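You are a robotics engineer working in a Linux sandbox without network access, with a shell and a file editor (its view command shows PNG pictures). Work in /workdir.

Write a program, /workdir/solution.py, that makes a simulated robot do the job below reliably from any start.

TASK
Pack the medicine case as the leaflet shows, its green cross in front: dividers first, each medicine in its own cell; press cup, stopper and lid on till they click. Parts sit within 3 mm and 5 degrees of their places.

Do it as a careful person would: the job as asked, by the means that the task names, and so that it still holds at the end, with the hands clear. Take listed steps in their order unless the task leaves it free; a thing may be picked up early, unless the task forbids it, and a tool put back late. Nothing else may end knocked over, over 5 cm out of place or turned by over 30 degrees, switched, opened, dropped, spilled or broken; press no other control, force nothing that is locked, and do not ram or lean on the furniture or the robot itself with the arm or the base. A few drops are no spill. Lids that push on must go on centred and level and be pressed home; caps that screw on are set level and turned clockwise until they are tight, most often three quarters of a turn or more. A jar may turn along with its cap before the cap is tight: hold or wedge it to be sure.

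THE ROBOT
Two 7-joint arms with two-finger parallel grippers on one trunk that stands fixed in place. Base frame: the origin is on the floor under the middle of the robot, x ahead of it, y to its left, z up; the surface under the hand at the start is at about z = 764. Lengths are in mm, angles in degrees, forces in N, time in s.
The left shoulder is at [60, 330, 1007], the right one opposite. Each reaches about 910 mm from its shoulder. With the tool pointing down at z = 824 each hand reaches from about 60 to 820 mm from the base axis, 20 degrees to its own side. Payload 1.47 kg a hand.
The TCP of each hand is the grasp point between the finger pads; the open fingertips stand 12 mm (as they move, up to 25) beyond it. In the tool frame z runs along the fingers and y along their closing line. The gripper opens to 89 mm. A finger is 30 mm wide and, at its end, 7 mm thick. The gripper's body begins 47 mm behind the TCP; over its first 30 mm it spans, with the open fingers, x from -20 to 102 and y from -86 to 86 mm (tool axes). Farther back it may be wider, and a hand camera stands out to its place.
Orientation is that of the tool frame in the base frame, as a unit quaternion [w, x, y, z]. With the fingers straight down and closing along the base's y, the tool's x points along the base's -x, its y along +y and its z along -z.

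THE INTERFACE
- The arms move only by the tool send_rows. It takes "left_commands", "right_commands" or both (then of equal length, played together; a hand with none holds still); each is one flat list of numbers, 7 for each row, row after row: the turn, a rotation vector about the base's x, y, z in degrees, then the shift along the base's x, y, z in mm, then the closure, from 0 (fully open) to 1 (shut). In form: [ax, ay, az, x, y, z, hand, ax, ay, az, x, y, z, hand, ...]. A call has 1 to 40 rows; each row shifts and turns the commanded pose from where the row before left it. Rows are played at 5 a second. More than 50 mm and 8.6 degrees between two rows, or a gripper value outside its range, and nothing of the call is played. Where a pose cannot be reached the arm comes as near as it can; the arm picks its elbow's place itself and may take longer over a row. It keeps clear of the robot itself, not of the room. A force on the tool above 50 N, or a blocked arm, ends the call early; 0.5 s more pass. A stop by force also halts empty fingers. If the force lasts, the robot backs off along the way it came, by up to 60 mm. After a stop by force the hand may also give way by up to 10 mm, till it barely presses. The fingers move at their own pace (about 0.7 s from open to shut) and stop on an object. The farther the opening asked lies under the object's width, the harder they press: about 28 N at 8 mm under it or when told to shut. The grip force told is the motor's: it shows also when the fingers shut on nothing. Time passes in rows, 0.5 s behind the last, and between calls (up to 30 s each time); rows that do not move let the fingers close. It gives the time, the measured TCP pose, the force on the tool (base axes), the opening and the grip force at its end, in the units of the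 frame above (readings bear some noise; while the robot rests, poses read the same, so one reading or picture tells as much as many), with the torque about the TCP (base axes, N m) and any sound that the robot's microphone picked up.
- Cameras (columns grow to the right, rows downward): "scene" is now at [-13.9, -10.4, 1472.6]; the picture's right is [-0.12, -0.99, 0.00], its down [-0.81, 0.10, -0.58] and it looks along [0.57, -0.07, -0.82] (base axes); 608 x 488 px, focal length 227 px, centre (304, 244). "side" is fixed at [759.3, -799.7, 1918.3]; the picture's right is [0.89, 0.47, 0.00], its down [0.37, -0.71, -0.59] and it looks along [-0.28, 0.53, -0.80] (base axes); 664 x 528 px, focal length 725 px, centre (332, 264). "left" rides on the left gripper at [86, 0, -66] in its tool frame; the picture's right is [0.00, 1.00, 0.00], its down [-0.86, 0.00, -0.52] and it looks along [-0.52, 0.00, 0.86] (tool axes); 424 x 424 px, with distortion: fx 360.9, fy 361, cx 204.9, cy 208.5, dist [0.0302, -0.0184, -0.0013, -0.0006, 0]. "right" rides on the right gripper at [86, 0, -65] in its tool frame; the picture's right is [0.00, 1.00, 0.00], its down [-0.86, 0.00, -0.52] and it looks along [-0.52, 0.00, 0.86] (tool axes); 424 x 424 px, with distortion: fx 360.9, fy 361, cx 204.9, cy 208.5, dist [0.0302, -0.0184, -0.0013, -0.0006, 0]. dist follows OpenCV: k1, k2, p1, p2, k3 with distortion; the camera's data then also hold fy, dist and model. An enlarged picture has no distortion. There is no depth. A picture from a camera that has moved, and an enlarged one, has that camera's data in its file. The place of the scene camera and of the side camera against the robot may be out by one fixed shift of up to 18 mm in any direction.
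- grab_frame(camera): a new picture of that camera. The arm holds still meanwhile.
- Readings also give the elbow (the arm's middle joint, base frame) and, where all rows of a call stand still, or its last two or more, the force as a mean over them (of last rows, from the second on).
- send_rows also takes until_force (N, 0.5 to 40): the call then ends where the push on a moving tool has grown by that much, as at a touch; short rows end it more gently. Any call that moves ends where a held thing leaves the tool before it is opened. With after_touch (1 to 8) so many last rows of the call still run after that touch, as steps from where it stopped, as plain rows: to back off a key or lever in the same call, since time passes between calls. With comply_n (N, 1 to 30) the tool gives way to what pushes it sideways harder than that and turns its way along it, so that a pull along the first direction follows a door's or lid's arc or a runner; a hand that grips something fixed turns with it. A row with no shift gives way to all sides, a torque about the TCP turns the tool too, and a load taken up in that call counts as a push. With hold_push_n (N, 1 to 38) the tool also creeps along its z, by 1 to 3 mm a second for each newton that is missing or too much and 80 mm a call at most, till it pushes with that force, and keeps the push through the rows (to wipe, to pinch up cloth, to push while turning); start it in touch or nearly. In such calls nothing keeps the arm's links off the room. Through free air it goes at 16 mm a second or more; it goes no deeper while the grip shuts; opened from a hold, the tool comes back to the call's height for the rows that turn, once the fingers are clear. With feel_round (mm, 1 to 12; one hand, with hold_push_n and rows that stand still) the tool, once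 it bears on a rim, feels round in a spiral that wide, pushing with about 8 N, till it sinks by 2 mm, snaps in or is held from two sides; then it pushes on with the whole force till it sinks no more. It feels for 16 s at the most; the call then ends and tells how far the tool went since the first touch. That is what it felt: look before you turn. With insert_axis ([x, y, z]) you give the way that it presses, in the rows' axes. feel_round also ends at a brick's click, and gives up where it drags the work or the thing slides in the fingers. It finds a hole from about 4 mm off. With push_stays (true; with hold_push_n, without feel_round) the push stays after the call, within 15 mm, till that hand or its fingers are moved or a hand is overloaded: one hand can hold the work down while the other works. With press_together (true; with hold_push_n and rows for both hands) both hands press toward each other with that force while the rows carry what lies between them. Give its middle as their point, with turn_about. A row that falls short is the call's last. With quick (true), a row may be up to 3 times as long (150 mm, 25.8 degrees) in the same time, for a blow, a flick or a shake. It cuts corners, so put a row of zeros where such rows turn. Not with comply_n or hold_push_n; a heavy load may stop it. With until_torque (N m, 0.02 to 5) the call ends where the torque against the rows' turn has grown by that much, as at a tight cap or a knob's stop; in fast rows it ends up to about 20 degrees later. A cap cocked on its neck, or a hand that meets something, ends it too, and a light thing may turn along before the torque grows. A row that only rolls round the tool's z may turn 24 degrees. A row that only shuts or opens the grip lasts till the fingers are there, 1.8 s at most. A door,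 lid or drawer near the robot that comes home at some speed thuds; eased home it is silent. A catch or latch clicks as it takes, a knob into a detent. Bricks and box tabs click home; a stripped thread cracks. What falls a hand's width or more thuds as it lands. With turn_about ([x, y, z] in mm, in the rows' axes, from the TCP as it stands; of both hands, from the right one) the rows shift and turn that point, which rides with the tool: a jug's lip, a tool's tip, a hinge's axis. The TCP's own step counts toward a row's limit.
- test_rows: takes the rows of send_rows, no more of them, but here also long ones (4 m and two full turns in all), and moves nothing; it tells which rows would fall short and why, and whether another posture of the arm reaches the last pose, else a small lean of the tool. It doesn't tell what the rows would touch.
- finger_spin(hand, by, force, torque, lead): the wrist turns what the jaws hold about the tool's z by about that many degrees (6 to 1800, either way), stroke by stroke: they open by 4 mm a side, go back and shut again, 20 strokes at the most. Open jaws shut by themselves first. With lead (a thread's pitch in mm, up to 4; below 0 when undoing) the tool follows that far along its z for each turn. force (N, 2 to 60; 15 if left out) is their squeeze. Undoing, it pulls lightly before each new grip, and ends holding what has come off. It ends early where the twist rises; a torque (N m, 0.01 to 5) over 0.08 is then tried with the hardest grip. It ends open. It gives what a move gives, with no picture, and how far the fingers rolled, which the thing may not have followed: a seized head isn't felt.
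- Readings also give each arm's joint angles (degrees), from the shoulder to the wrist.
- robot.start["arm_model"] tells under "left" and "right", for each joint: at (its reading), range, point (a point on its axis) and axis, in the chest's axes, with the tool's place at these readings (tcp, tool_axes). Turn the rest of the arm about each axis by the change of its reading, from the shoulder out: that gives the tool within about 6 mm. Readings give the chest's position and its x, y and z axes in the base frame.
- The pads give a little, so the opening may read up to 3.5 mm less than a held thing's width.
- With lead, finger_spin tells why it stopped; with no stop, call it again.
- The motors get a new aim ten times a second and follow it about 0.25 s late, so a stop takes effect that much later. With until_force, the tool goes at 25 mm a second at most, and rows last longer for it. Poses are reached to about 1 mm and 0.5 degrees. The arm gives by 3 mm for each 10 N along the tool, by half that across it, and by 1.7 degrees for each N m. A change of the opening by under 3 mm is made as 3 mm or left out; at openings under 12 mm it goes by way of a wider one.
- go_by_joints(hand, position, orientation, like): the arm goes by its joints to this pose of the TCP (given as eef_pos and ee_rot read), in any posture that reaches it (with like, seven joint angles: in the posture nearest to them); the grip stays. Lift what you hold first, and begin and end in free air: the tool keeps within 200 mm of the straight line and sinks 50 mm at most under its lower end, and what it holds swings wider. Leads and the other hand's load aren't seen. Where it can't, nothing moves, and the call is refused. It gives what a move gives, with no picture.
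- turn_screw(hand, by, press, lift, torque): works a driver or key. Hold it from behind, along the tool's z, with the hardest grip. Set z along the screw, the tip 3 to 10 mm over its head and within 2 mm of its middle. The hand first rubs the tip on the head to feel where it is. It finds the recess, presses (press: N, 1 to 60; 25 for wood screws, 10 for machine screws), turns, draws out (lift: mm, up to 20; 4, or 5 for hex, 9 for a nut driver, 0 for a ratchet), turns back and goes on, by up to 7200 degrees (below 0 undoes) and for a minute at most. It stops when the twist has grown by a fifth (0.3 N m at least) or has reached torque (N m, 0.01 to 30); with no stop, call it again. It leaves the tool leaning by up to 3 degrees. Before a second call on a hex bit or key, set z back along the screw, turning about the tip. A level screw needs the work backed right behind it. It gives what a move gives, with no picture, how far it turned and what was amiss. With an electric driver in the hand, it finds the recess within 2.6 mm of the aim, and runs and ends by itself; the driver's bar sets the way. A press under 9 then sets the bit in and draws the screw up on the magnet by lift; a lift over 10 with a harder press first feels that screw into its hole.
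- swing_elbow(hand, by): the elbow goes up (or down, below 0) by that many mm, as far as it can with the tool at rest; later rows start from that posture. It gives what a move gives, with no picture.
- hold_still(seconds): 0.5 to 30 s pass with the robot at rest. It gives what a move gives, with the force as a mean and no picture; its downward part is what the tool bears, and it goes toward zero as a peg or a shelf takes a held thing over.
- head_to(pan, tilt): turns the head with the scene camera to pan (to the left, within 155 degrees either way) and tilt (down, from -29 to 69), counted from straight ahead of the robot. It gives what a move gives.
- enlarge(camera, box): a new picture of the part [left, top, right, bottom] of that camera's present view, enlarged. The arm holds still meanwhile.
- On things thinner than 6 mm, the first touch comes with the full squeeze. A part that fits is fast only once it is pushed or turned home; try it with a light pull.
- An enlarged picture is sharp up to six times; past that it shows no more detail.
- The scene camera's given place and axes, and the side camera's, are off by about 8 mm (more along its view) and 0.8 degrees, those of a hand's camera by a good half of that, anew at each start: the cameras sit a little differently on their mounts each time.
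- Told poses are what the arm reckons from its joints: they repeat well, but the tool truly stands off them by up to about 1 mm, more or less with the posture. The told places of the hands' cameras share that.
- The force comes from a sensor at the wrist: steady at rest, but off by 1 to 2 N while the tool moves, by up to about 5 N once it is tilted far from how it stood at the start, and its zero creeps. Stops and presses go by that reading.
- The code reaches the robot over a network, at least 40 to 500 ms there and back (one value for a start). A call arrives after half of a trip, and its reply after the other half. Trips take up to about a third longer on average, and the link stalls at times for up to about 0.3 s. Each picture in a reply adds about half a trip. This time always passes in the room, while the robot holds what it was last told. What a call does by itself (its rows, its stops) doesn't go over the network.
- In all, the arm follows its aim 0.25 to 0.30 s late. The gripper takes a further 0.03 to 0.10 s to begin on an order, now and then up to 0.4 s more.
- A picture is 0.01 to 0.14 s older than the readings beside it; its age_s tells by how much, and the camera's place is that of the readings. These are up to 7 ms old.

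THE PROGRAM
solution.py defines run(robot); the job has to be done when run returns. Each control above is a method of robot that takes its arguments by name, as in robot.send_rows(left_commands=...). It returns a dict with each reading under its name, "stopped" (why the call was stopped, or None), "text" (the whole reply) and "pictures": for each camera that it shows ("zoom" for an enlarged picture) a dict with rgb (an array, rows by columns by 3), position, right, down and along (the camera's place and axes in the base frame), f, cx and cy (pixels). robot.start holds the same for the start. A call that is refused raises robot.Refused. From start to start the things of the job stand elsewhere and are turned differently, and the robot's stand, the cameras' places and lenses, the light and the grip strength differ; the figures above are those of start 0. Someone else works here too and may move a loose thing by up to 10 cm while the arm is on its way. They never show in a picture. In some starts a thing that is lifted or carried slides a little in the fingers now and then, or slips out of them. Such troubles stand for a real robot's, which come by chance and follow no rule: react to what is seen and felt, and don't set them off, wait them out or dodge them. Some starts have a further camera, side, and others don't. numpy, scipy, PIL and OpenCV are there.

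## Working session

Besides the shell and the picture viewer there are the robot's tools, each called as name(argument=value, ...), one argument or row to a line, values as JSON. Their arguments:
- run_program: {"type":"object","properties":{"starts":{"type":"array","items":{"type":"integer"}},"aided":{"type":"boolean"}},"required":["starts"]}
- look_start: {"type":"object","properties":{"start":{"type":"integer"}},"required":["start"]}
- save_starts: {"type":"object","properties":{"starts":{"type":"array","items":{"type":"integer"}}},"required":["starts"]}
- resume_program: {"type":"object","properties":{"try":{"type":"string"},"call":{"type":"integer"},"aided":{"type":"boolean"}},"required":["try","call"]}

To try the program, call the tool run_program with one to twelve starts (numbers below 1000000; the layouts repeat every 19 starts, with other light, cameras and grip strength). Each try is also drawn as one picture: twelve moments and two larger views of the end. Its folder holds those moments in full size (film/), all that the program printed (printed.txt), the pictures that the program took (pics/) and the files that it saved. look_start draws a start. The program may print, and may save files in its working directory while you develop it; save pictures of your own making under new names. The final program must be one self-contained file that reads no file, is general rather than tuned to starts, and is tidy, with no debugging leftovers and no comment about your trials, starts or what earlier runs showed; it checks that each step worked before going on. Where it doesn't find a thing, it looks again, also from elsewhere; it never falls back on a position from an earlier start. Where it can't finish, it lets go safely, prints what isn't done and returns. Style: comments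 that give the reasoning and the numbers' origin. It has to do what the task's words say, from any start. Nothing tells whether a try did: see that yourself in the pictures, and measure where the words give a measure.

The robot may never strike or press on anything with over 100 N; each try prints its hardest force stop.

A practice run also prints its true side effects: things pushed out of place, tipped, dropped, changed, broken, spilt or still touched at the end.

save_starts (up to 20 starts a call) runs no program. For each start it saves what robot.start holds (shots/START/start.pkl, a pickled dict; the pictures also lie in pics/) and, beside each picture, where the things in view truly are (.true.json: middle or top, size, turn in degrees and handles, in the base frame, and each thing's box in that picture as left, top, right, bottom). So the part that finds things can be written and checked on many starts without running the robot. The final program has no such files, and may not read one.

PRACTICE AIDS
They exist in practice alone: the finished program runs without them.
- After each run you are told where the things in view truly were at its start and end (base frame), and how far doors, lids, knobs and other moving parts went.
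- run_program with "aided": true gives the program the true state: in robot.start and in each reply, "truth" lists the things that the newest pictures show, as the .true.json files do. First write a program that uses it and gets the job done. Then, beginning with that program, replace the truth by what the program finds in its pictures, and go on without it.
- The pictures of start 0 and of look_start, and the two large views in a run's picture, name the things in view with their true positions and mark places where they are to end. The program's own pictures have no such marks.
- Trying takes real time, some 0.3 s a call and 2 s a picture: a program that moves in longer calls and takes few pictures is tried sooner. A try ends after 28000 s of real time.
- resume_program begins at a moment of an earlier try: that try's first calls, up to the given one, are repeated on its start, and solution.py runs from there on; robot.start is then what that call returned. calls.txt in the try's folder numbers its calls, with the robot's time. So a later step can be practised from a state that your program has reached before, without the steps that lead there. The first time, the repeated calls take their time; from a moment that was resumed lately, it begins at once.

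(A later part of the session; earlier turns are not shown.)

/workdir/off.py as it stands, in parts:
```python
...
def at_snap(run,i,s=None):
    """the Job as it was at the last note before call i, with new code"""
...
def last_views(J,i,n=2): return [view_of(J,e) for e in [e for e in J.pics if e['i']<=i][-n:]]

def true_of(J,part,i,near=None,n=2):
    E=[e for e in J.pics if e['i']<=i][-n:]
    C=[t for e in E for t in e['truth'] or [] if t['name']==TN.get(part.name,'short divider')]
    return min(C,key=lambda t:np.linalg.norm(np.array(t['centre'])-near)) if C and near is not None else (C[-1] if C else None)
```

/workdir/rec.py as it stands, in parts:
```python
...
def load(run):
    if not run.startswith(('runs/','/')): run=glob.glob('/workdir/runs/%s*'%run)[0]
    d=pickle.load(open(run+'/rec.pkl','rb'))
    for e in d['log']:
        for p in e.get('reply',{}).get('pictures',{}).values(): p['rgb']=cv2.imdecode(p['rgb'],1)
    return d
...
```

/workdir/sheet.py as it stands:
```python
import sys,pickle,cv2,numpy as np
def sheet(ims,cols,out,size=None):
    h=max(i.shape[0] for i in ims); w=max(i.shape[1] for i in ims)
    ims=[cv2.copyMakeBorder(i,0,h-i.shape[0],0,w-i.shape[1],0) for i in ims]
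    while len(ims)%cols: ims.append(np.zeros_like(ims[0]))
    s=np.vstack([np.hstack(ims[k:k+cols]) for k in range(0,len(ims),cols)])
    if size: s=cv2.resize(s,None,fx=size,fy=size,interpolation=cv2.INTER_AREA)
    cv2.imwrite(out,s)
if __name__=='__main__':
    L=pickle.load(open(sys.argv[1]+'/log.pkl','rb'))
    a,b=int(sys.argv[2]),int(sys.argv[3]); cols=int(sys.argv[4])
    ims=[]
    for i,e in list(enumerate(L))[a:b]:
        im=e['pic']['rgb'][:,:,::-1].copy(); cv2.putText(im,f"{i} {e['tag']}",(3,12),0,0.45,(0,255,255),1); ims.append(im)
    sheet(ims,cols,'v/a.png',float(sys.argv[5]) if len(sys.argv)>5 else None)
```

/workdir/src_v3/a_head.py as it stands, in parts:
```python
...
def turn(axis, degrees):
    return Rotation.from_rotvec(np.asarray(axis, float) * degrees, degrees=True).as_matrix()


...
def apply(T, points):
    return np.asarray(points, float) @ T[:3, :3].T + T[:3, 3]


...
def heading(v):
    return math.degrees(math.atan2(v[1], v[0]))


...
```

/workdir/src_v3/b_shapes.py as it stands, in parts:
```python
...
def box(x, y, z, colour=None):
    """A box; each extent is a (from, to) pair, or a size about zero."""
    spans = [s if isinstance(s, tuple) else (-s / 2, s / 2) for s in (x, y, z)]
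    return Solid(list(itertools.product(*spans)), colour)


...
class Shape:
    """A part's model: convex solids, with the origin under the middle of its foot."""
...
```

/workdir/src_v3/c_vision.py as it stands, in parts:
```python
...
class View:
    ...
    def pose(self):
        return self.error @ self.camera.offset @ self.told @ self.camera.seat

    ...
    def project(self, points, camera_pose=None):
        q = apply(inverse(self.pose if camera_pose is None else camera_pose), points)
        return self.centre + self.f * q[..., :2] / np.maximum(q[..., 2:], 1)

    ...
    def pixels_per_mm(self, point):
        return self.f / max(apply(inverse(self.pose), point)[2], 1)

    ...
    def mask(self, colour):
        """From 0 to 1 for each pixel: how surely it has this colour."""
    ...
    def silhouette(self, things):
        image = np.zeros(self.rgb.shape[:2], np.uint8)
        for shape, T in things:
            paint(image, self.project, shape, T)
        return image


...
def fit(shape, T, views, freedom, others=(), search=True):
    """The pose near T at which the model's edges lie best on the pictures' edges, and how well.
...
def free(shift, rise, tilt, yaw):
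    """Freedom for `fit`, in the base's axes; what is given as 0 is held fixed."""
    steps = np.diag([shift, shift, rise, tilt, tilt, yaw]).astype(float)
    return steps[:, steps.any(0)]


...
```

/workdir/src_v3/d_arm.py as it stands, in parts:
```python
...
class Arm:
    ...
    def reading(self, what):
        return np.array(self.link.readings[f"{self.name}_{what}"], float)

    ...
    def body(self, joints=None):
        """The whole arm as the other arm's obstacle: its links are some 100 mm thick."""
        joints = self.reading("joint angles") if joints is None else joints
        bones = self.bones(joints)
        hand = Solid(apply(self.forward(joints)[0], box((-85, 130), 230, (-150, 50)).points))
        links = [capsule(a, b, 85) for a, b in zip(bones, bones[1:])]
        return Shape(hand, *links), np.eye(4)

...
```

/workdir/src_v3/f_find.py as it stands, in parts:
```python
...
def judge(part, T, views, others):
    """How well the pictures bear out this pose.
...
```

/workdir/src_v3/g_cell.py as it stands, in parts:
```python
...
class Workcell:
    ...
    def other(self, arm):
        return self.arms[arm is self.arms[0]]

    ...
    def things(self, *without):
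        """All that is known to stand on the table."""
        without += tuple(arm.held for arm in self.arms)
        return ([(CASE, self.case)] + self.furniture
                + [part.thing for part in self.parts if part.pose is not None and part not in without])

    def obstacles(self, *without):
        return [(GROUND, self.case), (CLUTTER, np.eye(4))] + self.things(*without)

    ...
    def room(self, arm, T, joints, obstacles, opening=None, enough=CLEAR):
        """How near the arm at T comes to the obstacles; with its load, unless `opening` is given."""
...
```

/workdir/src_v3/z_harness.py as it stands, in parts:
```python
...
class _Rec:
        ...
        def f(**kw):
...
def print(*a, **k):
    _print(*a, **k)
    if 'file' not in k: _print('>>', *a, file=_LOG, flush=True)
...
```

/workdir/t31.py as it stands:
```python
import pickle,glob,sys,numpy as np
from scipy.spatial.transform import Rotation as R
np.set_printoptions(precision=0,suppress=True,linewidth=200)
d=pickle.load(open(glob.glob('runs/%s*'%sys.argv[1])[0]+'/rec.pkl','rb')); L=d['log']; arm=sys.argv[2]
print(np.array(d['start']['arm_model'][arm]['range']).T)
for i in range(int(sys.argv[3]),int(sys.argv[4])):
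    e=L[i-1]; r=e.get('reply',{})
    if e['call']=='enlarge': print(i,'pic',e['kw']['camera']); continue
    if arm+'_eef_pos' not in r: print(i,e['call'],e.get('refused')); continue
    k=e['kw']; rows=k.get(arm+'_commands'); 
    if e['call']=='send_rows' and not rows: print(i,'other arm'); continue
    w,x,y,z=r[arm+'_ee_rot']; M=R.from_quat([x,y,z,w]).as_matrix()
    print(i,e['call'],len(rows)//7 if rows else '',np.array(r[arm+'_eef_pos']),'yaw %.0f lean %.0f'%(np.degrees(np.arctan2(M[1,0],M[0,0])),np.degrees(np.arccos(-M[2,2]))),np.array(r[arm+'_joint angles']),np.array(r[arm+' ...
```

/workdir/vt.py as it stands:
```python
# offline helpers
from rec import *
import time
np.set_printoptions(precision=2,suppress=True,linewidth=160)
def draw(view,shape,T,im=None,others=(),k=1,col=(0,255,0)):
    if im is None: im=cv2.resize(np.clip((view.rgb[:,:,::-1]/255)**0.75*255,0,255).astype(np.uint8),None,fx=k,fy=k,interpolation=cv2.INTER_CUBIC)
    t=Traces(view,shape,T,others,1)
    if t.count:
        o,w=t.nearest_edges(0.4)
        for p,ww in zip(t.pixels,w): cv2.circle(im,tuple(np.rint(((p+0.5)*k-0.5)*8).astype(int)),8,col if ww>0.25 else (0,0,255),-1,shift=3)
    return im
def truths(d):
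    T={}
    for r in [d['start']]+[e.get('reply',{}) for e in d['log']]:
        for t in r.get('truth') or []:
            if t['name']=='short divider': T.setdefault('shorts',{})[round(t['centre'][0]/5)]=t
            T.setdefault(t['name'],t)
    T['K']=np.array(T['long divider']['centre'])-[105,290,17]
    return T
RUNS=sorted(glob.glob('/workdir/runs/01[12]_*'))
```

```bash
cd /workdir && cat t40.py t42.py dv.py | cut -c1-220
```

```text
exec(open('off.py').read())
ims=[]
for run,i in eval(sys.argv[1]):
    d=load(run); J=at_snap(d,i); arm=[a for a in J.arms if a.held][0]; part=arm.held; T=arm.pose@arm.in_hand
    V=last_views(J,i,2); J.follow_case(V,[(part.shape,T)]); T=fit(part.shape,T,V,np.kron(np.eye(2),arm.pose[:3,:3])*[4,1.2,4,1,5,1],J.things())[0]
    for v in V:
        im=draw(v,part.shape,T,others=J.things()); c=v.project(apply(T,part.shape.middle)).astype(int); h=int(min(60*v.pixels_per_mm(T[:3,3]),v.size[0]//2-1)); c=np.clip(c,h,v.size-h)
        ims.append(cv2.resize(im[c[1]-h:c[1]+h,c[0]-h:c[0]+h],(350,350),interpolation=cv2.INTER_AREA))
sheet(ims,4,'v/a.png')
exec(open('off.py').read())
ims=[]
for run,tag,k in eval(sys.argv[1]):
    d=load(run); s=[s for s in d['snaps'] if s['tag']=='measure '+tag][k]
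    J=at_snap(d,s['i'],s); p=J.P[tag]; V=last_views(J,s['i'],2); p.fell=p.fell or (k>0 and 'more' not in s)
    J.look_round=lambda *a,**k:V; J.take_stock=lambda *a,**k:None; notes=[]; J.note=lambda *a:notes.append(a)
    ok=J.measure(p); best=notes[0][2]; T=p.pose if ok else best.pose; t=true_of(J,p,s['i'],apply(T,p.shape.middle))
    print(run,s['i'],ok,best[1:],apply(T,p.shape.middle),tilt(T),t and (t['centre'],t['tilt'],t['yaw']),p.sure)
    for v in V:
        im=draw(v,p.shape,T,others=J.things(p),k=2); c=(v.project(apply(T,p.shape.middle))*2).astype(int); h=int(min(2.4*p.shape.radius*v.pixels_per_mm(T[:3,3])+20,v.size[0]-1)); c=np.clip(c,h,2*v.size-h)
        ims.append(cv2.resize(im[c[1]-h:c[1]+h,c[0]-h:c[0]+h],(370,370),interpolation=cv2.INTER_AREA))
sheet(ims,4,'v/a.png')
# offline vision helpers: calibrated views of a recorded run
import os
for f in ['a_head','b_shapes','c_vision','d_arm','e_parts','f_find','g_cell','h_job']: exec(open(f'/workdir/src/{f}.py').read())
exec(open('/workdir/vt.py').read())
TN={'plasters':'plaster carton','tablet tube':'tablet tube','gauze':'gauze roll','syrup':'cough syrup bottle','stopper':'tube stopper','cup':'dosing cup','balm':'balm jar','lotion':'lotion bottle','saline':'saline carton
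FING=Shape(box(31,(44,57),(-30,12)),box(31,(-57,-44),(-30,12)))
def prepared(run):
    d=load(run); Tt=truths(d); P=pics(d); K=pose(Tt['K']); cams={c:Camera(c) for c in ('left','right','scene')}
    for e in P:
        g=[]
        if e['cam']!='scene':
            w,x,y,z=e['read'][e['cam']+'_ee_rot']; g=[(FING,pose(e['read'][e['cam']+'_eef_pos'],Rotation.from_quat([x,y,z,w]).as_matrix()))]
        e['view']=View(e['pic'],cams[e['cam']],g)
    cal=pickle.load(open(run+'/cal.pkl','rb'))
    for c in cal: cams[c].seat=cal[c][0]; cams[c].white=(np.exp(np.median(cal[c][2],axis=0))-14).astype(np.float32); cams[c].K=cal[c][1]
    return d,Tt,P,cams
```

```bash
cd /workdir && OMP_NUM_THREADS=1 python3 t42.py "[('017_start58','short divider 1',0),('017_start58','short divider 1',1),('017_start76','long divider',0),('017_start66','long divider',1)]" | cut -c1-250
```

```text
017_start58 93 True (0.6619699223503955, 0.456071674823761, 1.9976191520690918) [464.98 121.57 802.14] 33.933816234257215 ([466.0, 120.0, 789.0], 0, -90.0) 9.064968371593809
017_start58 110 True (0.7428564437314215, 0.5306504964828491, 1.912500023841858) [466.32 122.7  802.79] 16.975398981307745 ([466.0, 120.0, 789.0], 0, -90.0) 9.045405801967455
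017_start76 58 True (0.6982695726955727, 0.36805421113967896, 1.345170021057129) [528.38 302.11 790.85] 25.83034604401487 ([535.0, 300.0, 789.0], 0, -90.0) 9.09226246082468
017_start66 76 True (0.7685069590052819, 0.4914529621601105, 1.3039772510528564) [581.9 249.2 788.4] 0.0 ([581.0, 250.0, 789.0], 0, -90.0) 9.283196881115202
```

View /workdir/v/a.png

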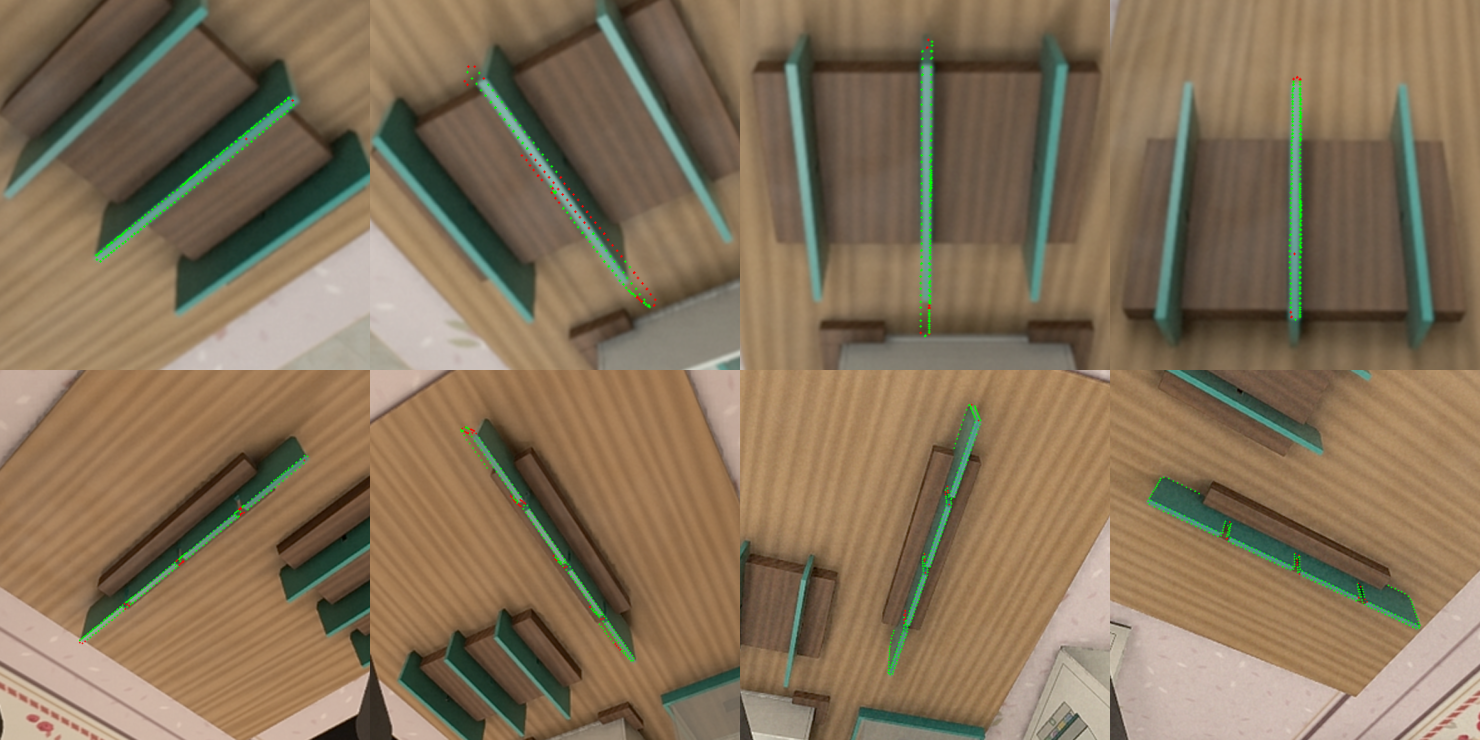

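```bash
cd /workdir && cat > t49.py <<'E'
exec(open('off.py').read())
ims=[]
for run,tag,k in eval(sys.argv[1]):
    d=load(run); s=[s for s in d['snaps'] if s['tag']=='measure '+tag][k]
    J=at_snap(d,s['i'],s); p=J.P[tag]; V=last_views(J,s['i'],2); t=true_of(J,p,s['i'],apply(p.pose,p.shape.middle))
    T=pose(np.array(t['centre'])-[0,0,17],turn(Z,t['yaw']+90)); O=J.things(p); T=fit(p.shape,T,V,free(1,1,0,1),O)[0]
    print(run,judge(p,T,V,O)[1:],T[:3,3],'prior',p.pose[:3,3],[f[1][:3,3] for f in J.furniture[1:]])
    for v in V:
        im=draw(v,p.shape,T,others=O,k=2); m=cv2.resize(v.mask(p.colour),None,fx=2,fy=2); im2=np.dstack([m*255,m*255,cv2.resize(v.silhouette(J.furniture[1:]),None,fx=2,fy=2)*255]).astype(np.uint8)
        c=(v.project(apply(T,p.shape.middle))*2).astype(int); h=int(min(2.4*p.shape.radius*v.pixels_per_mm(T[:3,3])+20,v.size[0]-1)); c=np.clip(c,h,2*v.size-h)
        for q in (im,im2): ims.append(cv2.resize(q[c[1]-h:c[1]+h,c[0]-h:c[0]+h],(330,330),interpolation=cv2.INTER_AREA))
sheet(ims,4,'v/a.png')
E
OMP_NUM_THREADS=1 python3 t49.py "[('017_start58','short divider 1',0),('017_start76','long divider',0),('017_start73','short divider 1',0)]" | cut -c1-350
```

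```text
017_start58 (0.5762792863332705, 0.2659735083580017, 1.341210126876831) [466.09 119.77 770.82] prior [466.37 119.6  770.09] [array([585.62, 203.65, 770.09]), array([466.37, 119.6 , 770.09]), array([511.52, 119.46, 770.09])]
017_start76 (0.7474615573454433, 0.2137460559606552, 1.2933549880981445) [535.68 300.04 772.03] prior [535.74 300.17 772.11] [array([535.74, 300.17, 772.11])]
017_start73 (0.6999464526225159, 0.2635185718536377, 1.3415062427520752) [616.29 219.63 771.96] prior [616.72 220.02 771.75] [array([736.88, 299.89, 771.75]), array([616.72, 220.02, 771.75]), array([571.52, 220.75, 771.75]), array([661.53, 219.64, 771.75])]
```

View /workdir/v/a.png

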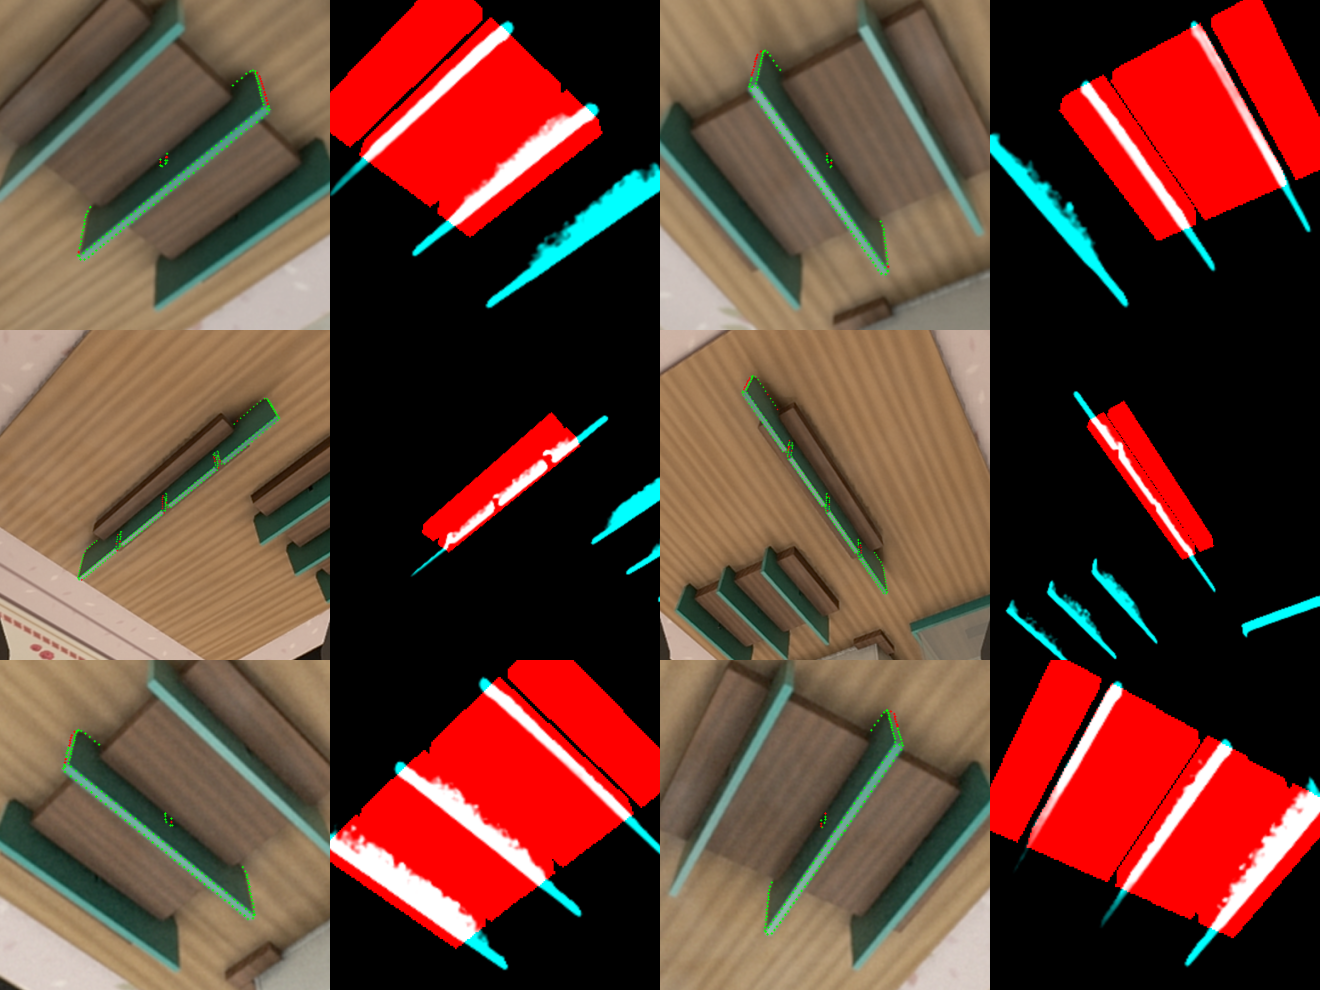

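```bash
cd /workdir && cat > t50.py <<'E'
exec(open('off.py').read())
np.set_printoptions(precision=2,suppress=True,linewidth=200)
for run in sorted(glob.glob('runs/017*')):
    d=load(run); out=run[-2:]
    for tag in ('long divider','short divider 1','balm'):
        S=[s for s in d['snaps'] if s['tag']=='measure '+tag]
        if not S: continue
        s=S[0]; J=at_snap(d,s['i'],s); p=J.P[tag]; V=last_views(J,s['i'],2); t=true_of(J,p,s['i'],apply(p.pose,p.shape.middle))
        T=pose(np.array(t['centre'])-p.shape.middle,turn(Z,t['yaw']+90)); O=J.things(p); T=fit(p.shape,T,V,free(1,1,0,1*(tag!='balm')),O)[0]
        sh=p.shape if tag=='balm' else Shape(box(3,2*p.shape.points[:,1].max()-4,(18,33)))
        H=[]
        for v in V:
            m=cv2.erode(v.silhouette([(sh,T)]),np.ones((3,3),np.uint8))>0
            H.append(cv2.cvtColor(cv2.GaussianBlur(v.rgb+1,(0,0),1.0)/v.camera.white,cv2.COLOR_RGB2HSV)[m])
        H=np.vstack(H); H=H[H[:,1]>0.15]; out+=' | %s h%s s%s v%s'%(tag[:5],np.percentile(H[:,0],[5,25,50,95]).round().astype(int),np.percentile(H[:,1],[5,50]),np.percentile(H[:,2],[5,50]))
    print(out)
E
OMP_NUM_THREADS=1 python3 t50.py
```

```text
58 | long  h[152 164 171 176] s[0.31 0.55] v[0.21 0.37] | short h[125 154 163 180] s[0.23 0.41] v[0.16 0.24]
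60 | long  h[146 164 171 177] s[0.28 0.53] v[0.23 0.41]
62 | long  h[149 163 171 175] s[0.32 0.55] v[0.22 0.39] | short h[134 156 162 178] s[0.27 0.41] v[0.21 0.3 ]
63 | long  h[145 165 172 178] s[0.29 0.53] v[0.22 0.37] | short h[125 151 161 180] s[0.23 0.4 ] v[0.17 0.26] | balm h[ 71 104 117 128] s[0.28 0.51] v[0.3  0.49]
64 | long  h[143 161 166 178] s[0.26 0.46] v[0.24 0.33] | short h[143 159 165 180] s[0.23 0.45] v[0.19 0.28] | balm h[ 76 111 121 129] s[0.28 0.49] v[0.31 0.47]
66 | long  h[139 157 162 178] s[0.27 0.46] v[0.2  0.27] | short h[144 157 162 179] s[0.26 0.47] v[0.21 0.25] | balm h[ 55 110 121 128] s[0.21 0.48] v[0.34 0.54]
67 | long  h[157 166 173 177] s[0.36 0.57] v[0.24 0.39] | short h[133 159 166 179] s[0.24 0.44] v[0.17 0.24]
69 | long  h[145 165 171 177] s[0.29 0.52] v[0.24 0.38] | short h[145 158 169 179] s[0.32 0.48] v[0.18 0.35] | balm h[ 81 109 120 128] s[0.24 0.49] v[0.27 0.44]
71 | long  h[150 166 173 177] s[0.32 0.55] v[0.22 0.36] | short h[137 155 162 179] s[0.25 0.44] v[0.18 0.25]
73 | long  h[163 170 172 176] s[0.38 0.56] v[0.31 0.38] | short h[136 155 163 180] s[0.25 0.42] v[0.17 0.24] | balm h[ 90 110 120 128] s[0.29 0.49] v[0.24 0.4 ]
74 | long  h[142 160 165 178] s[0.26 0.47] v[0.2  0.27] | short h[154 164 171 178] s[0.38 0.55] v[0.18 0.32] | balm h[ 55 110 123 130] s[0.25 0.5 ] v[0.24 0.46]
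76 | long  h[134 155 160 178] s[0.27 0.45] v[0.2  0.28] | short h[149 159 167 177] s[0.34 0.5 ] v[0.21 0.29]
```

```bash
cd /workdir && grep "stopper" runs/017_start58/log.txt | head -8 | cut -c1-150; grep "stopper" runs/017_start62/log.txt | head -8 | cut -c1-150;  grep "plasters" runs/017_start69/log.txt | head -22 | cut -c1-150; grep "tablet" runs/017_start76/log.txt | grep -v "off tab" | cut -c1-170; grep "stopper" runs/017_start63/log.txt | grep -v "off st\|>>" | cut -c1-170
```

```text
c57 t94 stock stopper at [ 713.1 -243.8  768.6] tilt 17.9 e0.51 c0.84 s2.4
c323 t562 measure stopper at [ 709.6 -242.7  767.4] tilt 0.0 e0.44 c0.82 s2.0 False
c323 t562 stock stopper at [ 768.2 -221.4  784.1] tilt 94.0 e0.36 c0.52 s1.7
c337 t583 measure stopper at [ 767.5 -217.7  790.1] tilt 100.6 e0.26 c0.41 s3.9 False
c340 t588 stock stopper at [ 856.2 -314.2  782.8] tilt 76.8 e0.41 c0.60 s0.5
c359 t617 measure stopper at [ 846.  -314.4  790.4] tilt 93.7 e0.18 c0.31 s2.5 False
c364 t625 stock stopper at [ 771.7 -266.9  784. ] tilt 93.3 e0.30 c0.57 s1.8
c379 t648 measure stopper at [ 796.1 -279.6  785. ] tilt 76.1 e0.23 c0.51 s2.1 False
c58 t105 stock stopper at [ 662.6 -387.9  768. ] tilt 23.6 e0.49 c0.78 s2.3
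c328 t674 measure stopper at [ 657.6 -385.4  770. ] tilt 0.0 e0.42 c0.83 s2.0 False
c351 t709 stock stopper at [ 234.6 -232.9  791.6] tilt 115.7 e0.34 c0.60 s0.7
c360 t729 measure stopper at [ 250.6 -232.5  789.5] tilt 89.1 e0.15 c0.16 s4.0 False
c376 t751 stock stopper at [277.9 129.3 791.7] tilt 94.9 e0.21 c0.59 s0.6
c386 t767 measure stopper at [256.3 123.5 790.3] tilt 100.3 e0.12 c0.13 s4.0 False
c392 t775 stock stopper at [644.7 449.9 782.7] tilt 89.6 e0.33 c0.50 s0.7
c401 t790 measure stopper at [633.2 445.9 762.3] tilt 0.0 e0.14 c0.20 s4.0 False
c91 t214 stock plasters at [687.6 563.6 771.6] tilt 8.3 e0.63 c0.55 s0.5
c215 t489 measure plasters at [662.8 589.6 771. ] tilt 0.0 e0.25 c0.19 s2.0 False
c217 t494 stock plasters at [528.9 481.2 760.4] tilt 4.4 e0.31 c0.59 s1.0
c223 t506 measure plasters at [492.8 450.5 787.9] tilt 101.5 e0.21 c0.61 s2.0 False
c226 t512 stock plasters at [715.  456.6 764.7] tilt 7.0 e0.23 c0.57 s1.0
c235 t528 measure plasters at [716.8 451.3 778.6] tilt 87.4 e0.18 c0.55 s2.0 False
c237 t533 stock plasters at [710.6 459.8 795.6] tilt 100.5 e0.30 c0.63 s1.0
c253 t562 measure plasters at [715.9 456.7 775.9] tilt 85.6 e0.16 c0.61 s4.0 False
c255 t569 stock plasters at [756.5 472.7 765.7] tilt 5.4 e0.38 c0.59 s1.0
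c264 t586 measure plasters at [761.8 458.4 787. ] tilt 95.0 e0.21 c0.56 s2.0 False
c269 t596 stock plasters at [544.8 442.6 784.3] tilt 94.5 e0.27 c0.54 s1.3
c279 t615 measure plasters at [487.8 483.  778.9] tilt 89.9 e0.16 c0.62 s4.0 False
>> plasters: the plasters could not be measured
c291 t638 stock plasters at [756.7 447.4 767.5] tilt 11.2 e0.35 c0.52 s1.0
c297 t647 measure plasters at [727.  440.9 784.3] tilt 95.3 e0.19 c0.56 s2.0 False
c300 t653 stock plasters at [573.5 455.7 767. ] tilt 0.0 e0.26 c0.50 s0.8
c306 t662 measure plasters at [516.2 479.1 776.6] tilt 83.7 e0.22 c0.55 s2.0 False
c325 t694 stock plasters at [ 482.8 -184.3  770.7] tilt 0.0 e0.68 c0.60 s2.0
c330 t703 measure plasters at [ 482.2 -184.2  771.9] tilt 0.0 e0.67 c0.62 s2.0 True
c330 t703 off plasters [-123.9  -17.1   -3.7] 89.1
c330 t703 plan plasters right 0.3 42 True False 0
c332 t707 hover plasters at [ 481.2 -184.4  770.4] tilt 0.0 e0.81 c0.63 s1.0
c54 t96 stock tablet tube at [ 232.  -287.7  787.8] tilt 96.3 e0.39 c0.67 s1.8
c228 t429 measure tablet tube at [ 300.2 -287.8  781.8] tilt 89.8 e0.56 c0.68 s4.0 True
c228 t429 plan tablet tube left 4.1 36 False False 10
>> tablet tube: there is no clear way for the left arm
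c233 t448 measure tablet tube at [ 300.4 -288.   780.1] tilt 88.0 e0.58 c0.64 s2.0 True
c233 t448 plan tablet tube left 4.2 36 False False 8
>> tablet tube: there is no clear way for the left arm
c239 t471 measure tablet tube at [ 300.4 -287.8  780.2] tilt 87.2 e0.55 c0.63 s2.0 True
c239 t471 plan tablet tube right 7.7 36 False False 13
c241 t487 hover tablet tube at [ 299.  -288.   780.1] tilt 87.2 e0.47 c0.70 s1.0
c244 t493 closed tablet tube False 36.0 17.0 [-0.1 -0.5 -0.2  0.   0.   0. ]
c249 t500 held tablet tube at [ 343.6 -287.3  821.6] tilt 93.1 e0.65 c0.71 s1.8 [-1.9 -0.7 -1.2 -0.   3.1 -0.5]
c252 t505 held tablet tube at [ 341.6 -288.1  798.6] tilt 90.3 e0.64 c0.70 s1.8 [ 0.8 -0.1 -0.3  0.   0.  -0. ]
c254 t509 down tablet tube 2.5 [ 0.2 -0.6  0.4] [ 0.4 -0.2  2.5 -0.2  0.2 -0.1]
c261 t519 measure tablet tube at [ 341.7 -287.   791. ] tilt 90.2 e0.58 c0.72 s2.0 True
c261 t519 plan tablet tube left 10.3 36 False False 20
c264 t535 hover tablet tube at [ 341.7 -286.2  791. ] tilt 90.2 e0.69 c0.75 s0.8
c266 t539 closed tablet tube True 56.9 0.5 [ 4.5 -1.6 27.1 -0.1 -0.1  0. ]
>> tablet tube: the fingers did not get hold of the tablet tube
c277 t558 measure tablet tube at [ 342.2 -286.7  789.4] tilt 90.2 e0.63 c0.71 s2.0 True
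c277 t558 plan tablet tube left 11.8 36 False False 30
c283 t580 hover tablet tube at [ 340.4 -288.5  789.9] tilt 90.2 e0.71 c0.33 s0.2
c285 t585 closed tablet tube True 54.0 0.0 [-0.1 -0.3  3.7 -0.  -0.   0. ]
>> tablet tube: the fingers did not get hold of the tablet tube
c295 t601 measure tablet tube at [ 342.7 -287.1  789.9] tilt 89.7 e0.61 c0.71 s2.0 True
c295 t601 plan tablet tube left 11.5 36 False False 30
c301 t625 hover tablet tube at [ 342.4 -286.1  789.9] tilt 89.7 e0.56 c0.78 s1.0
c304 t631 closed tablet tube False 36.0 18.4 [-0.   0.2  0.   0.1 -0.   0.1]
c315 t647 held tablet tube at [ 363.2 -265.7  800.5] tilt 1.2 e0.69 c0.74 s1.9 [ 1.3  0.6  0.8 -0.7  0.2  1.1]
c318 t650 held tablet tube at [ 362.9 -266.5  779.9] tilt 0.3 e0.70 c0.75 s1.9 [-0.4  0.   0.2  0.2 -0.2 -0.2]
c320 t654 down tablet tube 8.0 [0.  0.  0.2] [ 0.9 -0.5  8.  -0.3  0.  -0. ]
c321 t656 down tablet tube 7.2 [ 0.1 -1.   1.4] [-0.5 -0.5  7.2  0.3  0.  -0. ]
c322 t658 down tablet tube 7.4 [-0.2 -0.2  1.5] [ 0.2  0.2  7.4 -0.   0.   0.1]
c325 t659 held tablet tube at [ 363.5 -266.2  779.6] tilt 0.2 e0.68 c0.74 s1.9 [-0.2  0.4  0.2 -0.1 -0.1  0.2]
c327 t662 down tablet tube 7.5 [-0.5  0.4 -0.2] [ 0.3  0.1  7.5  0.1 -0.2  0. ]
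c328 t664 down tablet tube 7.4 [-0.4  0.1 -0.1] [-0.2 -0.1  7.4  0.2  0.1 -0.1]
c331 t665 held tablet tube at [ 362.  -265.5  779.9] tilt 0.3 e0.71 c0.75 s1.9 [ 0.4 -0.  -0.1  0.2 -0.  -0. ]
c333 t669 down tablet tube 7.8 [0.  0.1 0.2] [-0.3 -0.   7.8 -0.3  0.  -0.2]
c334 t671 down tablet tube 7.4 [ 0.9 -0.7  1.5] [ 0.4  0.1  7.4 -0.1 -0.2  0.3]
c337 t672 held tablet tube at [ 361.8 -266.4  779.7] tilt 0.2 e0.69 c0.74 s1.9 [-0.3 -0.1 -0.2  0.   0.2  0.1]
c339 t675 down tablet tube 7.7 [-0.4 -0.2  0.6] [-0.1 -0.2  7.7  0.1  0.   0.1]
c340 t677 down tablet tube 7.9 [-0.2 -0.2  0.5] [-0.5  0.2  7.9 -0.1  0.  -0.2]
c343 t678 held tablet tube at [ 361.5 -266.2  779.5] tilt 0.3 e0.70 c0.75 s1.9 [ 0.2 -0.1  0.3  0.1 -0.2 -0.1]
c345 t682 down tablet tube 6.6 [-0.4 -0.2  0.3] [-0.  -0.   6.6 -0.1 -0.1 -0.1]
c346 t684 down tablet tube 5.9 [ 0.1 -0.6  0.1] [ 0.9 -0.2  5.9  0.1  0.3 -0.1]
c347 t686 down tablet tube 6.3 [-0.4  0.1  0.8] [-1.1  0.5  6.3  0.1  0.3 -0.1]
>> tablet tube: the tablet tube does not go in
c363 t711 measure tablet tube at [ 363.2 -267.6  772.1] tilt 0.0 e0.56 c0.79 s2.0 True
c363 t711 plan tablet tube right 3.0 36 True False 0
c366 t719 hover tablet tube at [ 363.1 -267.5  772.6] tilt 0.0 e0.65 c0.74 s1.0
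c369 t724 closed tablet tube False 36.0 18.9 [ 0.2  0.5 -0.3 -0.1  0.2 -0.3]
c379 t739 held tablet tube at [458.3 -15.8 866.1] tilt 0.3 e0.67 c0.79 s1.9 [-0.5 -0.5 -0.4  0.1  0.2 -0.2]
c382 t744 held tablet tube at [457.3 -15.2 816. ] tilt 0.5 e0.68 c0.78 s1.9 [-1.  -0.4 -0.1 -0.  -0.3  0. ]
c384 t751 down tablet tube 0.5 [0.1 0.  0.9] [ 0.3  0.2  0.5 -0.2 -0.1 -0.2]
c389 t756 inspect tablet tube at [457.8 -16.9 776.5] tilt 0.0 e0.65 c0.68 s1.7
c552 t1022 inspect tablet tube at [458.1 -16.9 777.4] tilt 0.0 e0.67 c0.73 s2.0
c58 t96 stock stopper at [ 772.3 -100.2  770.9] tilt 0.0 e0.61 c0.84 s2.7
c342 t612 measure stopper at [ 771.1 -100.6  772.6] tilt 0.0 e0.63 c0.68 s2.0 True
c342 t612 plan stopper right 3.7 36 True False 10
c344 t618 hover stopper at [ 771.  -100.7  773. ] tilt 0.0 e0.70 c0.79 s1.0
c346 t621 closed stopper True 54.0 0.1 [ 1.   0.1 44.5  0.4  0.   0.3]
c358 t636 measure stopper at [ 771.1 -100.6  772.7] tilt 0.0 e0.66 c0.71 s2.0 True
c358 t636 plan stopper right 3.9 36 True False 10
c360 t641 hover stopper at [ 771.1 -100.5  773. ] tilt 0.0 e0.67 c0.80 s1.0
c362 t644 closed stopper True 54.0 0.2 [ 0.8 -0.  42.5  0.5 -0.2 -0. ]
c374 t660 measure stopper at [ 771.1 -100.6  772.9] tilt 0.0 e0.65 c0.71 s2.0 True
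c374 t660 plan stopper right 4.2 36 True False 10
c376 t666 hover stopper at [ 771.2 -100.3  773.2] tilt 0.0 e0.68 c0.77 s1.0
c378 t668 closed stopper True 53.6 0.1 [ 0.5 -0.2 44.5  0.2 -0.5  0.2]
c392 t687 measure stopper at [ 771.2 -100.7  773.2] tilt 0.0 e0.66 c0.71 s2.0 True
c392 t687 plan stopper right 4.3 36 True False 10
c394 t696 hover stopper at [ 770.6 -100.7  773.3] tilt 0.0 e0.80 c0.71 s1.0
c396 t699 closed stopper True 54.0 0.0 [ 0.8  0.2 42.   0.1 -0.   0.1]
c403 t710 measure stopper at [ 770.8 -100.6  772.8] tilt 0.0 e0.66 c0.65 s2.0 True
c403 t710 plan stopper right 4.7 36 True False 10
c405 t717 hover stopper at [ 771.1 -100.5  773.1] tilt 0.0 e0.67 c0.79 s1.0
c407 t720 closed stopper True 54.0 0.5 [ 0.2  0.1 34.7  0.3  0.   0.2]
c421 t739 measure stopper at [ 771.2 -100.6  772.8] tilt 0.0 e0.68 c0.73 s2.0 True
c421 t739 plan stopper right 5.0 36 True False 20
c423 t748 hover stopper at [ 770.6 -101.1  773.2] tilt 0.0 e0.79 c0.68 s1.0
c426 t755 closed stopper False 36.0 27.6 [-0.1  0.1  0.1  0.2 -0.1 -0. ]
c434 t767 held stopper at [606.7  34.  856. ] tilt 0.2 e0.57 c0.75 s1.9 [ 0.2  0.5  0.  -0.   0.2  0. ]
c437 t770 held stopper at [606.9  34.  838.3] tilt 0.3 e0.62 c0.78 s1.9 [-0.2  0.   0.3 -0.  -0.   0. ]
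c439 t775 down stopper 1.8 [0.3 0.2 0.7] [ 0.4  0.5  1.8 -0.1 -0.1  0.1]
```

```bash
cd /workdir && python3 t31.py 017_start63 right 342 349 | cut -c1-220; python3 t31.py 017_start76 left 261 268 | cut -c1-220; python3 t31.py 017_start76 left 318 324 | cut -c1-220; python3 - <<'E'
import pickle
d=pickle.load(open('runs/017_start63/rec.pkl','rb')); print(d['log'][345]['reply']['stopped']); print(d['log'][345]['kw'])
d=pickle.load(open('runs/017_start76/rec.pkl','rb')); print(d['log'][319]['reply']['stopped'])
E
```

```text
[[-175. -116. -175.   -3. -175.  -95. -175.]
 [ 175.  118.  175.  181.  175.  178.  175.]]
342 pic right
343 go_by_joints  [ 769. -102.  852.] yaw 30 lean 10 [ 18.  59.  -2.  48.   4.  63. -14.] [ 326. -246. 1111.] F [ 0. -0.  0.] w 88.8 t 618.1  []
344 pic right
345 send_rows 1 [ 769. -102.  852.] yaw 30 lean 10 [ 18.  59.  -2.  48.   4.  63. -14.] [ 326. -246. 1111.] F [ 0. -0.  0.] w 54.0 t 619.8  []
346 send_rows 9 [ 770. -102.  851.] yaw 30 lean 10 [ 18.  59.  -2.  48.   4.  62. -15.] [ 326. -246. 1112.] F [ 0. -1.  1.] w 54.0 t 621.1 stopped in row 3 (right hand): the force []
347 send_rows 1 [ 769. -102.  851.] yaw 30 lean 10 [ 18.  59.  -2.  49.   4.  62. -15.] [ 325. -246. 1113.] F [ 1. -1.  2.] w 54.0 t 622.0  []
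348 send_rows 1 [ 768. -102.  851.] yaw 30 lean 10 [ 18.  59.  -2.  50.   4.  62. -14.] [ 324. -246. 1115.] F [ 0. -0.  2.] w 54.0 t 623.7  []
[[-175. -116. -175.   -3. -175.  -95. -175.]
 [ 175.  118.  175.  181.  175.  178.  175.]]
261 pic right
262 go_by_joints  [ 484.  -62. 1062.] yaw 60 lean 24 [33. 17.  1. 83. 24. 80. 89.] [ 175.  255. 1271.] F [-1.  0.  0.] w 88.9 t 533.4  []
263 go_by_joints  [ 381. -248.  850.] yaw 45 lean 20 [55. 42.  0. 79. 23. 58. 88.] [ 195.  138. 1190.] F [-0.  1.  2.] w 88.9 t 534.9  []
264 pic left
265 send_rows 1 [ 381. -249.  851.] yaw 45 lean 20 [55. 42.  0. 78. 23. 58. 88.] [ 195.  138. 1190.] F [0. 0. 3.] w 55.1 t 536.7  []
266 send_rows 9 [ 385. -251.  832.] yaw 45 lean 20 [54. 44.  1. 78. 24. 56. 87.] [ 200.  133. 1181.] F [1. 0. 4.] w 56.9 t 538.9 stopped in row 7 (left hand): the force  []
267 send_rows 1 [ 385. -251.  833.] yaw 45 lean 20 [54. 44.  1. 78. 23. 57. 87.] [ 200.  133. 1181.] F [ 1. -0.  5.] w 56.9 t 539.9  []
[[-175. -116. -175.   -3. -175.  -95. -175.]
 [ 175.  118.  175.  181.  175.  178.  175.]]
318 pic right
319 send_rows 1 [ 351. -259.  838.] yaw 152 lean 60 [  70.   32.    1.  109. -110.   37.  -42.] [ 128.  141. 1227.] F [-0. -0.  1.] w 36.0 t 652.1  []
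320 send_rows 12 [ 352. -260.  838.] yaw 152 lean 60 [  70.   32.    1.  109. -110.   37.  -42.] [ 128.  140. 1226.] F [-0. -0.  1.] w 36.0 t 653.6 stopped in row 4 (left hand): the force  []
321 send_rows 12 [ 351. -261.  837.] yaw 151 lean 60 [  70.   33.    1.  108. -109.   37.  -43.] [ 128.  140. 1225.] F [-0. -1.  2.] w 36.0 t 655.7 stopped in row 7 (left hand): the force  []
322 send_rows 11 [ 351. -261.  837.] yaw 152 lean 60 [  70.   33.    1.  108. -110.   37.  -42.] [ 129.  140. 1225.] F [-1. -1.  2.] w 36.0 t 657.7 stopped in row 6 (left hand): the force  []
323 send_rows 1 [ 351. -260.  837.] yaw 152 lean 60 [  70.   32.    1.  109. -110.   37.  -42.] [ 128.  141. 1226.] F [-0. -1.  2.] w 36.0 t 658.7  []
stopped in row 3 (right hand): the force on the tool changed by as much as was asked; the commanded pose now lies on the row's line, as far along as the tool got
{'until_force': 5.0, 'right_commands': [0.0, 0.0, 0.0, 0.0, 0.0, -5.0, 0.3925759280089989, 0.0, 0.0, 0.0, 0.0, 0.0, -5.0, 0.3925759280089989, 0.0, 0.0, 0.0, 0.0, 0.0, -5.0, 0.3925759280089989, 0.0, 0.0, 0.0, 0.0, 0.0, -5.0, 0.3925759280089989, 0.0, 0.0, 0.0, 0.0, 0.0, -5.0, 0.3925759280089989, 0.0, 0.0, 0.0, 0.0, 0.0, -5.0, 0.3925759280089989, 0.0, 0.0, 0.0, 0.0, 0.0, -5.0, 0.3925759280089989, 0.0, 0.0, 0.0, 0.0, 0.0, -5.0, 0.3925759280089989, 0.0, 0.0, 0.0, 0.0, 0.0, -5.0, 0.3925759280089989]}
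stopped in row 4 (left hand): the force on the tool changed by as much as was asked; the commanded pose now lies on the row's line, as far along as the tool got
```

```bash
cd /workdir && cat > t51.py <<'E'
exec(open('off.py').read())
np.set_printoptions(precision=0,suppress=True,linewidth=200)
for run,i,k in eval(sys.argv[1]):
    J=at_snap(run,i); arm=J.arms[k]; o=J.other(arm)
    for a in J.arms: a.aim=a.pose; a.asked=a.opening
    j=arm.reading('joint angles'); print(run,i,arm.pose[:3,3],'other',o.pose[:3,3],o.reading('joint angles'),'room to other %.0f'%J.room(arm,arm.aim,j,[o.body()],enough=90),'back %.0f'%J.room(o,o.aim,o.reading('joint angles'),[arm.body()],enough=90),
      [(round(J.room(arm,arm.aim,j,[t],enough=60)),t[1][:3,3]) for t in J.obstacles() if J.room(arm,arm.aim,j,[t],enough=60)<25])
E
python3 t51.py "[('017_start63',346,1),('017_start63',407,1),('017_start76',266,0),('017_start76',285,0),('017_start76',320,0)]"
```

```text
017_start63 346 [ 769. -102.  851.] other [ 367.  135. 1084.] [  42.  -38.   -1.  138.  -18.   63. -132.] room to other 90 back 90 [(20, array([735.,  60., 770.]))]
017_start63 407 [ 768. -101.  844.] other [ 367.  135. 1084.] [  42.  -38.   -1.  138.  -18.   63. -132.] room to other 90 back 90 [(18, array([735.,  60., 770.]))]
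017_start76 266 [ 385. -250.  832.] other [ 331. -470. 1090.] [-26. -33.  -1. 127.  -0.  87.  -7.] room to other 85 back 90 [(11, array([ 342., -287.,  791.])), (22, array([ 430., -223.,  771.]))]
017_start76 285 [ 386. -251.  806.] other [ 330. -470. 1090.] [-26. -34.  -1. 127.  -0.  87.  -7.] room to other 90 back 90 [(7, array([431.,   9., 772.])), (9, array([ 342., -287.,  789.])), (6, array([ 430., -223.,  771.]))]
017_start76 320 [ 352. -260.  838.] other [ 570. -386. 1073.] [-11.  32.   1.  55.   8. 116.  22.] room to other 78 back 90 [(8, array([431.,   9., 772.]))]
```

```bash
cd /workdir && cat > t52.py <<'E'
exec(open('off.py').read())
np.set_printoptions(precision=0,suppress=True,linewidth=200)
for run in sorted(glob.glob('runs/%s*'%sys.argv[1])):
    d=load(run); s=[s for s in d['snaps'] if s['tag'].startswith('measure')][0]; L=s['furniture'][0][1]
    print(run[-2:],'leaflet',L[:3,3]-s['case'][:3,3],'%.0f'%heading(L[:3,0]),'missing',[n for n,v in s['parts'].items() if v[0] is None])
E
python3 t52.py 017; python3 rec.py 017_start63 343:345 2 1 >/dev/null; cat rec.py | head -40 | cut -c1-200
```

```text
58 leaflet [380.   6. -12.] 5 missing ['short divider 3', 'tablet tube']
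60 leaflet [356. -17.  -9.] 2 missing ['tablet tube']
62 leaflet [344. -25. -10.] 2 missing ['short divider 3']
63 leaflet [373. -14.  -7.] 1 missing []
64 leaflet [382.  10. -19.] 1 missing []
66 leaflet [372.  22.  -6.] 8 missing ['short divider 3', 'syrup', 'saline']
67 leaflet [398.  39. -10.] 1 missing []
69 leaflet [358. -27. -10.] 1 missing ['plasters']
71 leaflet [384.  46. -11.] -1 missing []
73 leaflet [366. -24.  -9.] -3 missing ['lotion']
74 leaflet [366. -49. -10.] 1 missing ['eye drops']
76 leaflet [348.  42. -10.] -2 missing ['short divider 1', 'short divider 2', 'short divider 3']
import pickle,cv2,numpy as np,glob,sys
from sheet import sheet
def load(run):
    if not run.startswith(('runs/','/')): run=glob.glob('/workdir/runs/%s*'%run)[0]
    d=pickle.load(open(run+'/rec.pkl','rb'))
    for e in d['log']:
        for p in e.get('reply',{}).get('pictures',{}).values(): p['rgb']=cv2.imdecode(p['rgb'],1)
    return d
def pics(d):
    read=dict(d['start']); out=[]
    for i,e in enumerate(d['log']):
        r=e.get('reply',{}); read.update(r)
        for c,p in r.get('pictures',{}).items(): out.append(dict(i=i+1,tag=e['tag'],cam=e['kw']['camera'],pic=p,read=dict(read),truth=r.get('truth')))
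    return out
if __name__=='__main__':
    P=pics(load(sys.argv[1])); sel=eval('list(range(len(P)))[%s]'%sys.argv[2]) if ':' in sys.argv[2] else eval('['+sys.argv[2]+']')
    ims=[]
    for k in sel:
        e=P[k]; im=e['pic']['rgb'][:,:,::-1].copy()
        if im.shape[1]>424: im=cv2.resize(im,(424,int(424*im.shape[0]/im.shape[1])),interpolation=cv2.INTER_AREA)
        cv2.putText(im,f"{k} c{e['i']} {e['cam'][0]} {e['tag']}",(3,18),0,0.65,(0,255,255),2); ims.append(im)
    sheet(ims,int(sys.argv[3]),'v/a.png',float(sys.argv[4]) if len(sys.argv)>4 else None)Traceback (most recent call last):
  File "/workdir/rec.py", line 22, in <module>
    sheet(ims,int(sys.argv[3]),'v/a.png',float(sys.argv[4]) if len(sys.argv)>4 else None)
    ~~~~~^^^^^^^^^^^^^^^^^^^^^^^^^^^^^^^^^^^^^^^^^^^^^^^^^^^^^^^^^^^^^^^^^^^^^^^^^^^^^^^^
  File "/workdir/sheet.py", line 3, in sheet
    h=max(i.shape[0] for i in ims); w=max(i.shape[1] for i in ims)
ValueError: max() iterable argument is empty
```

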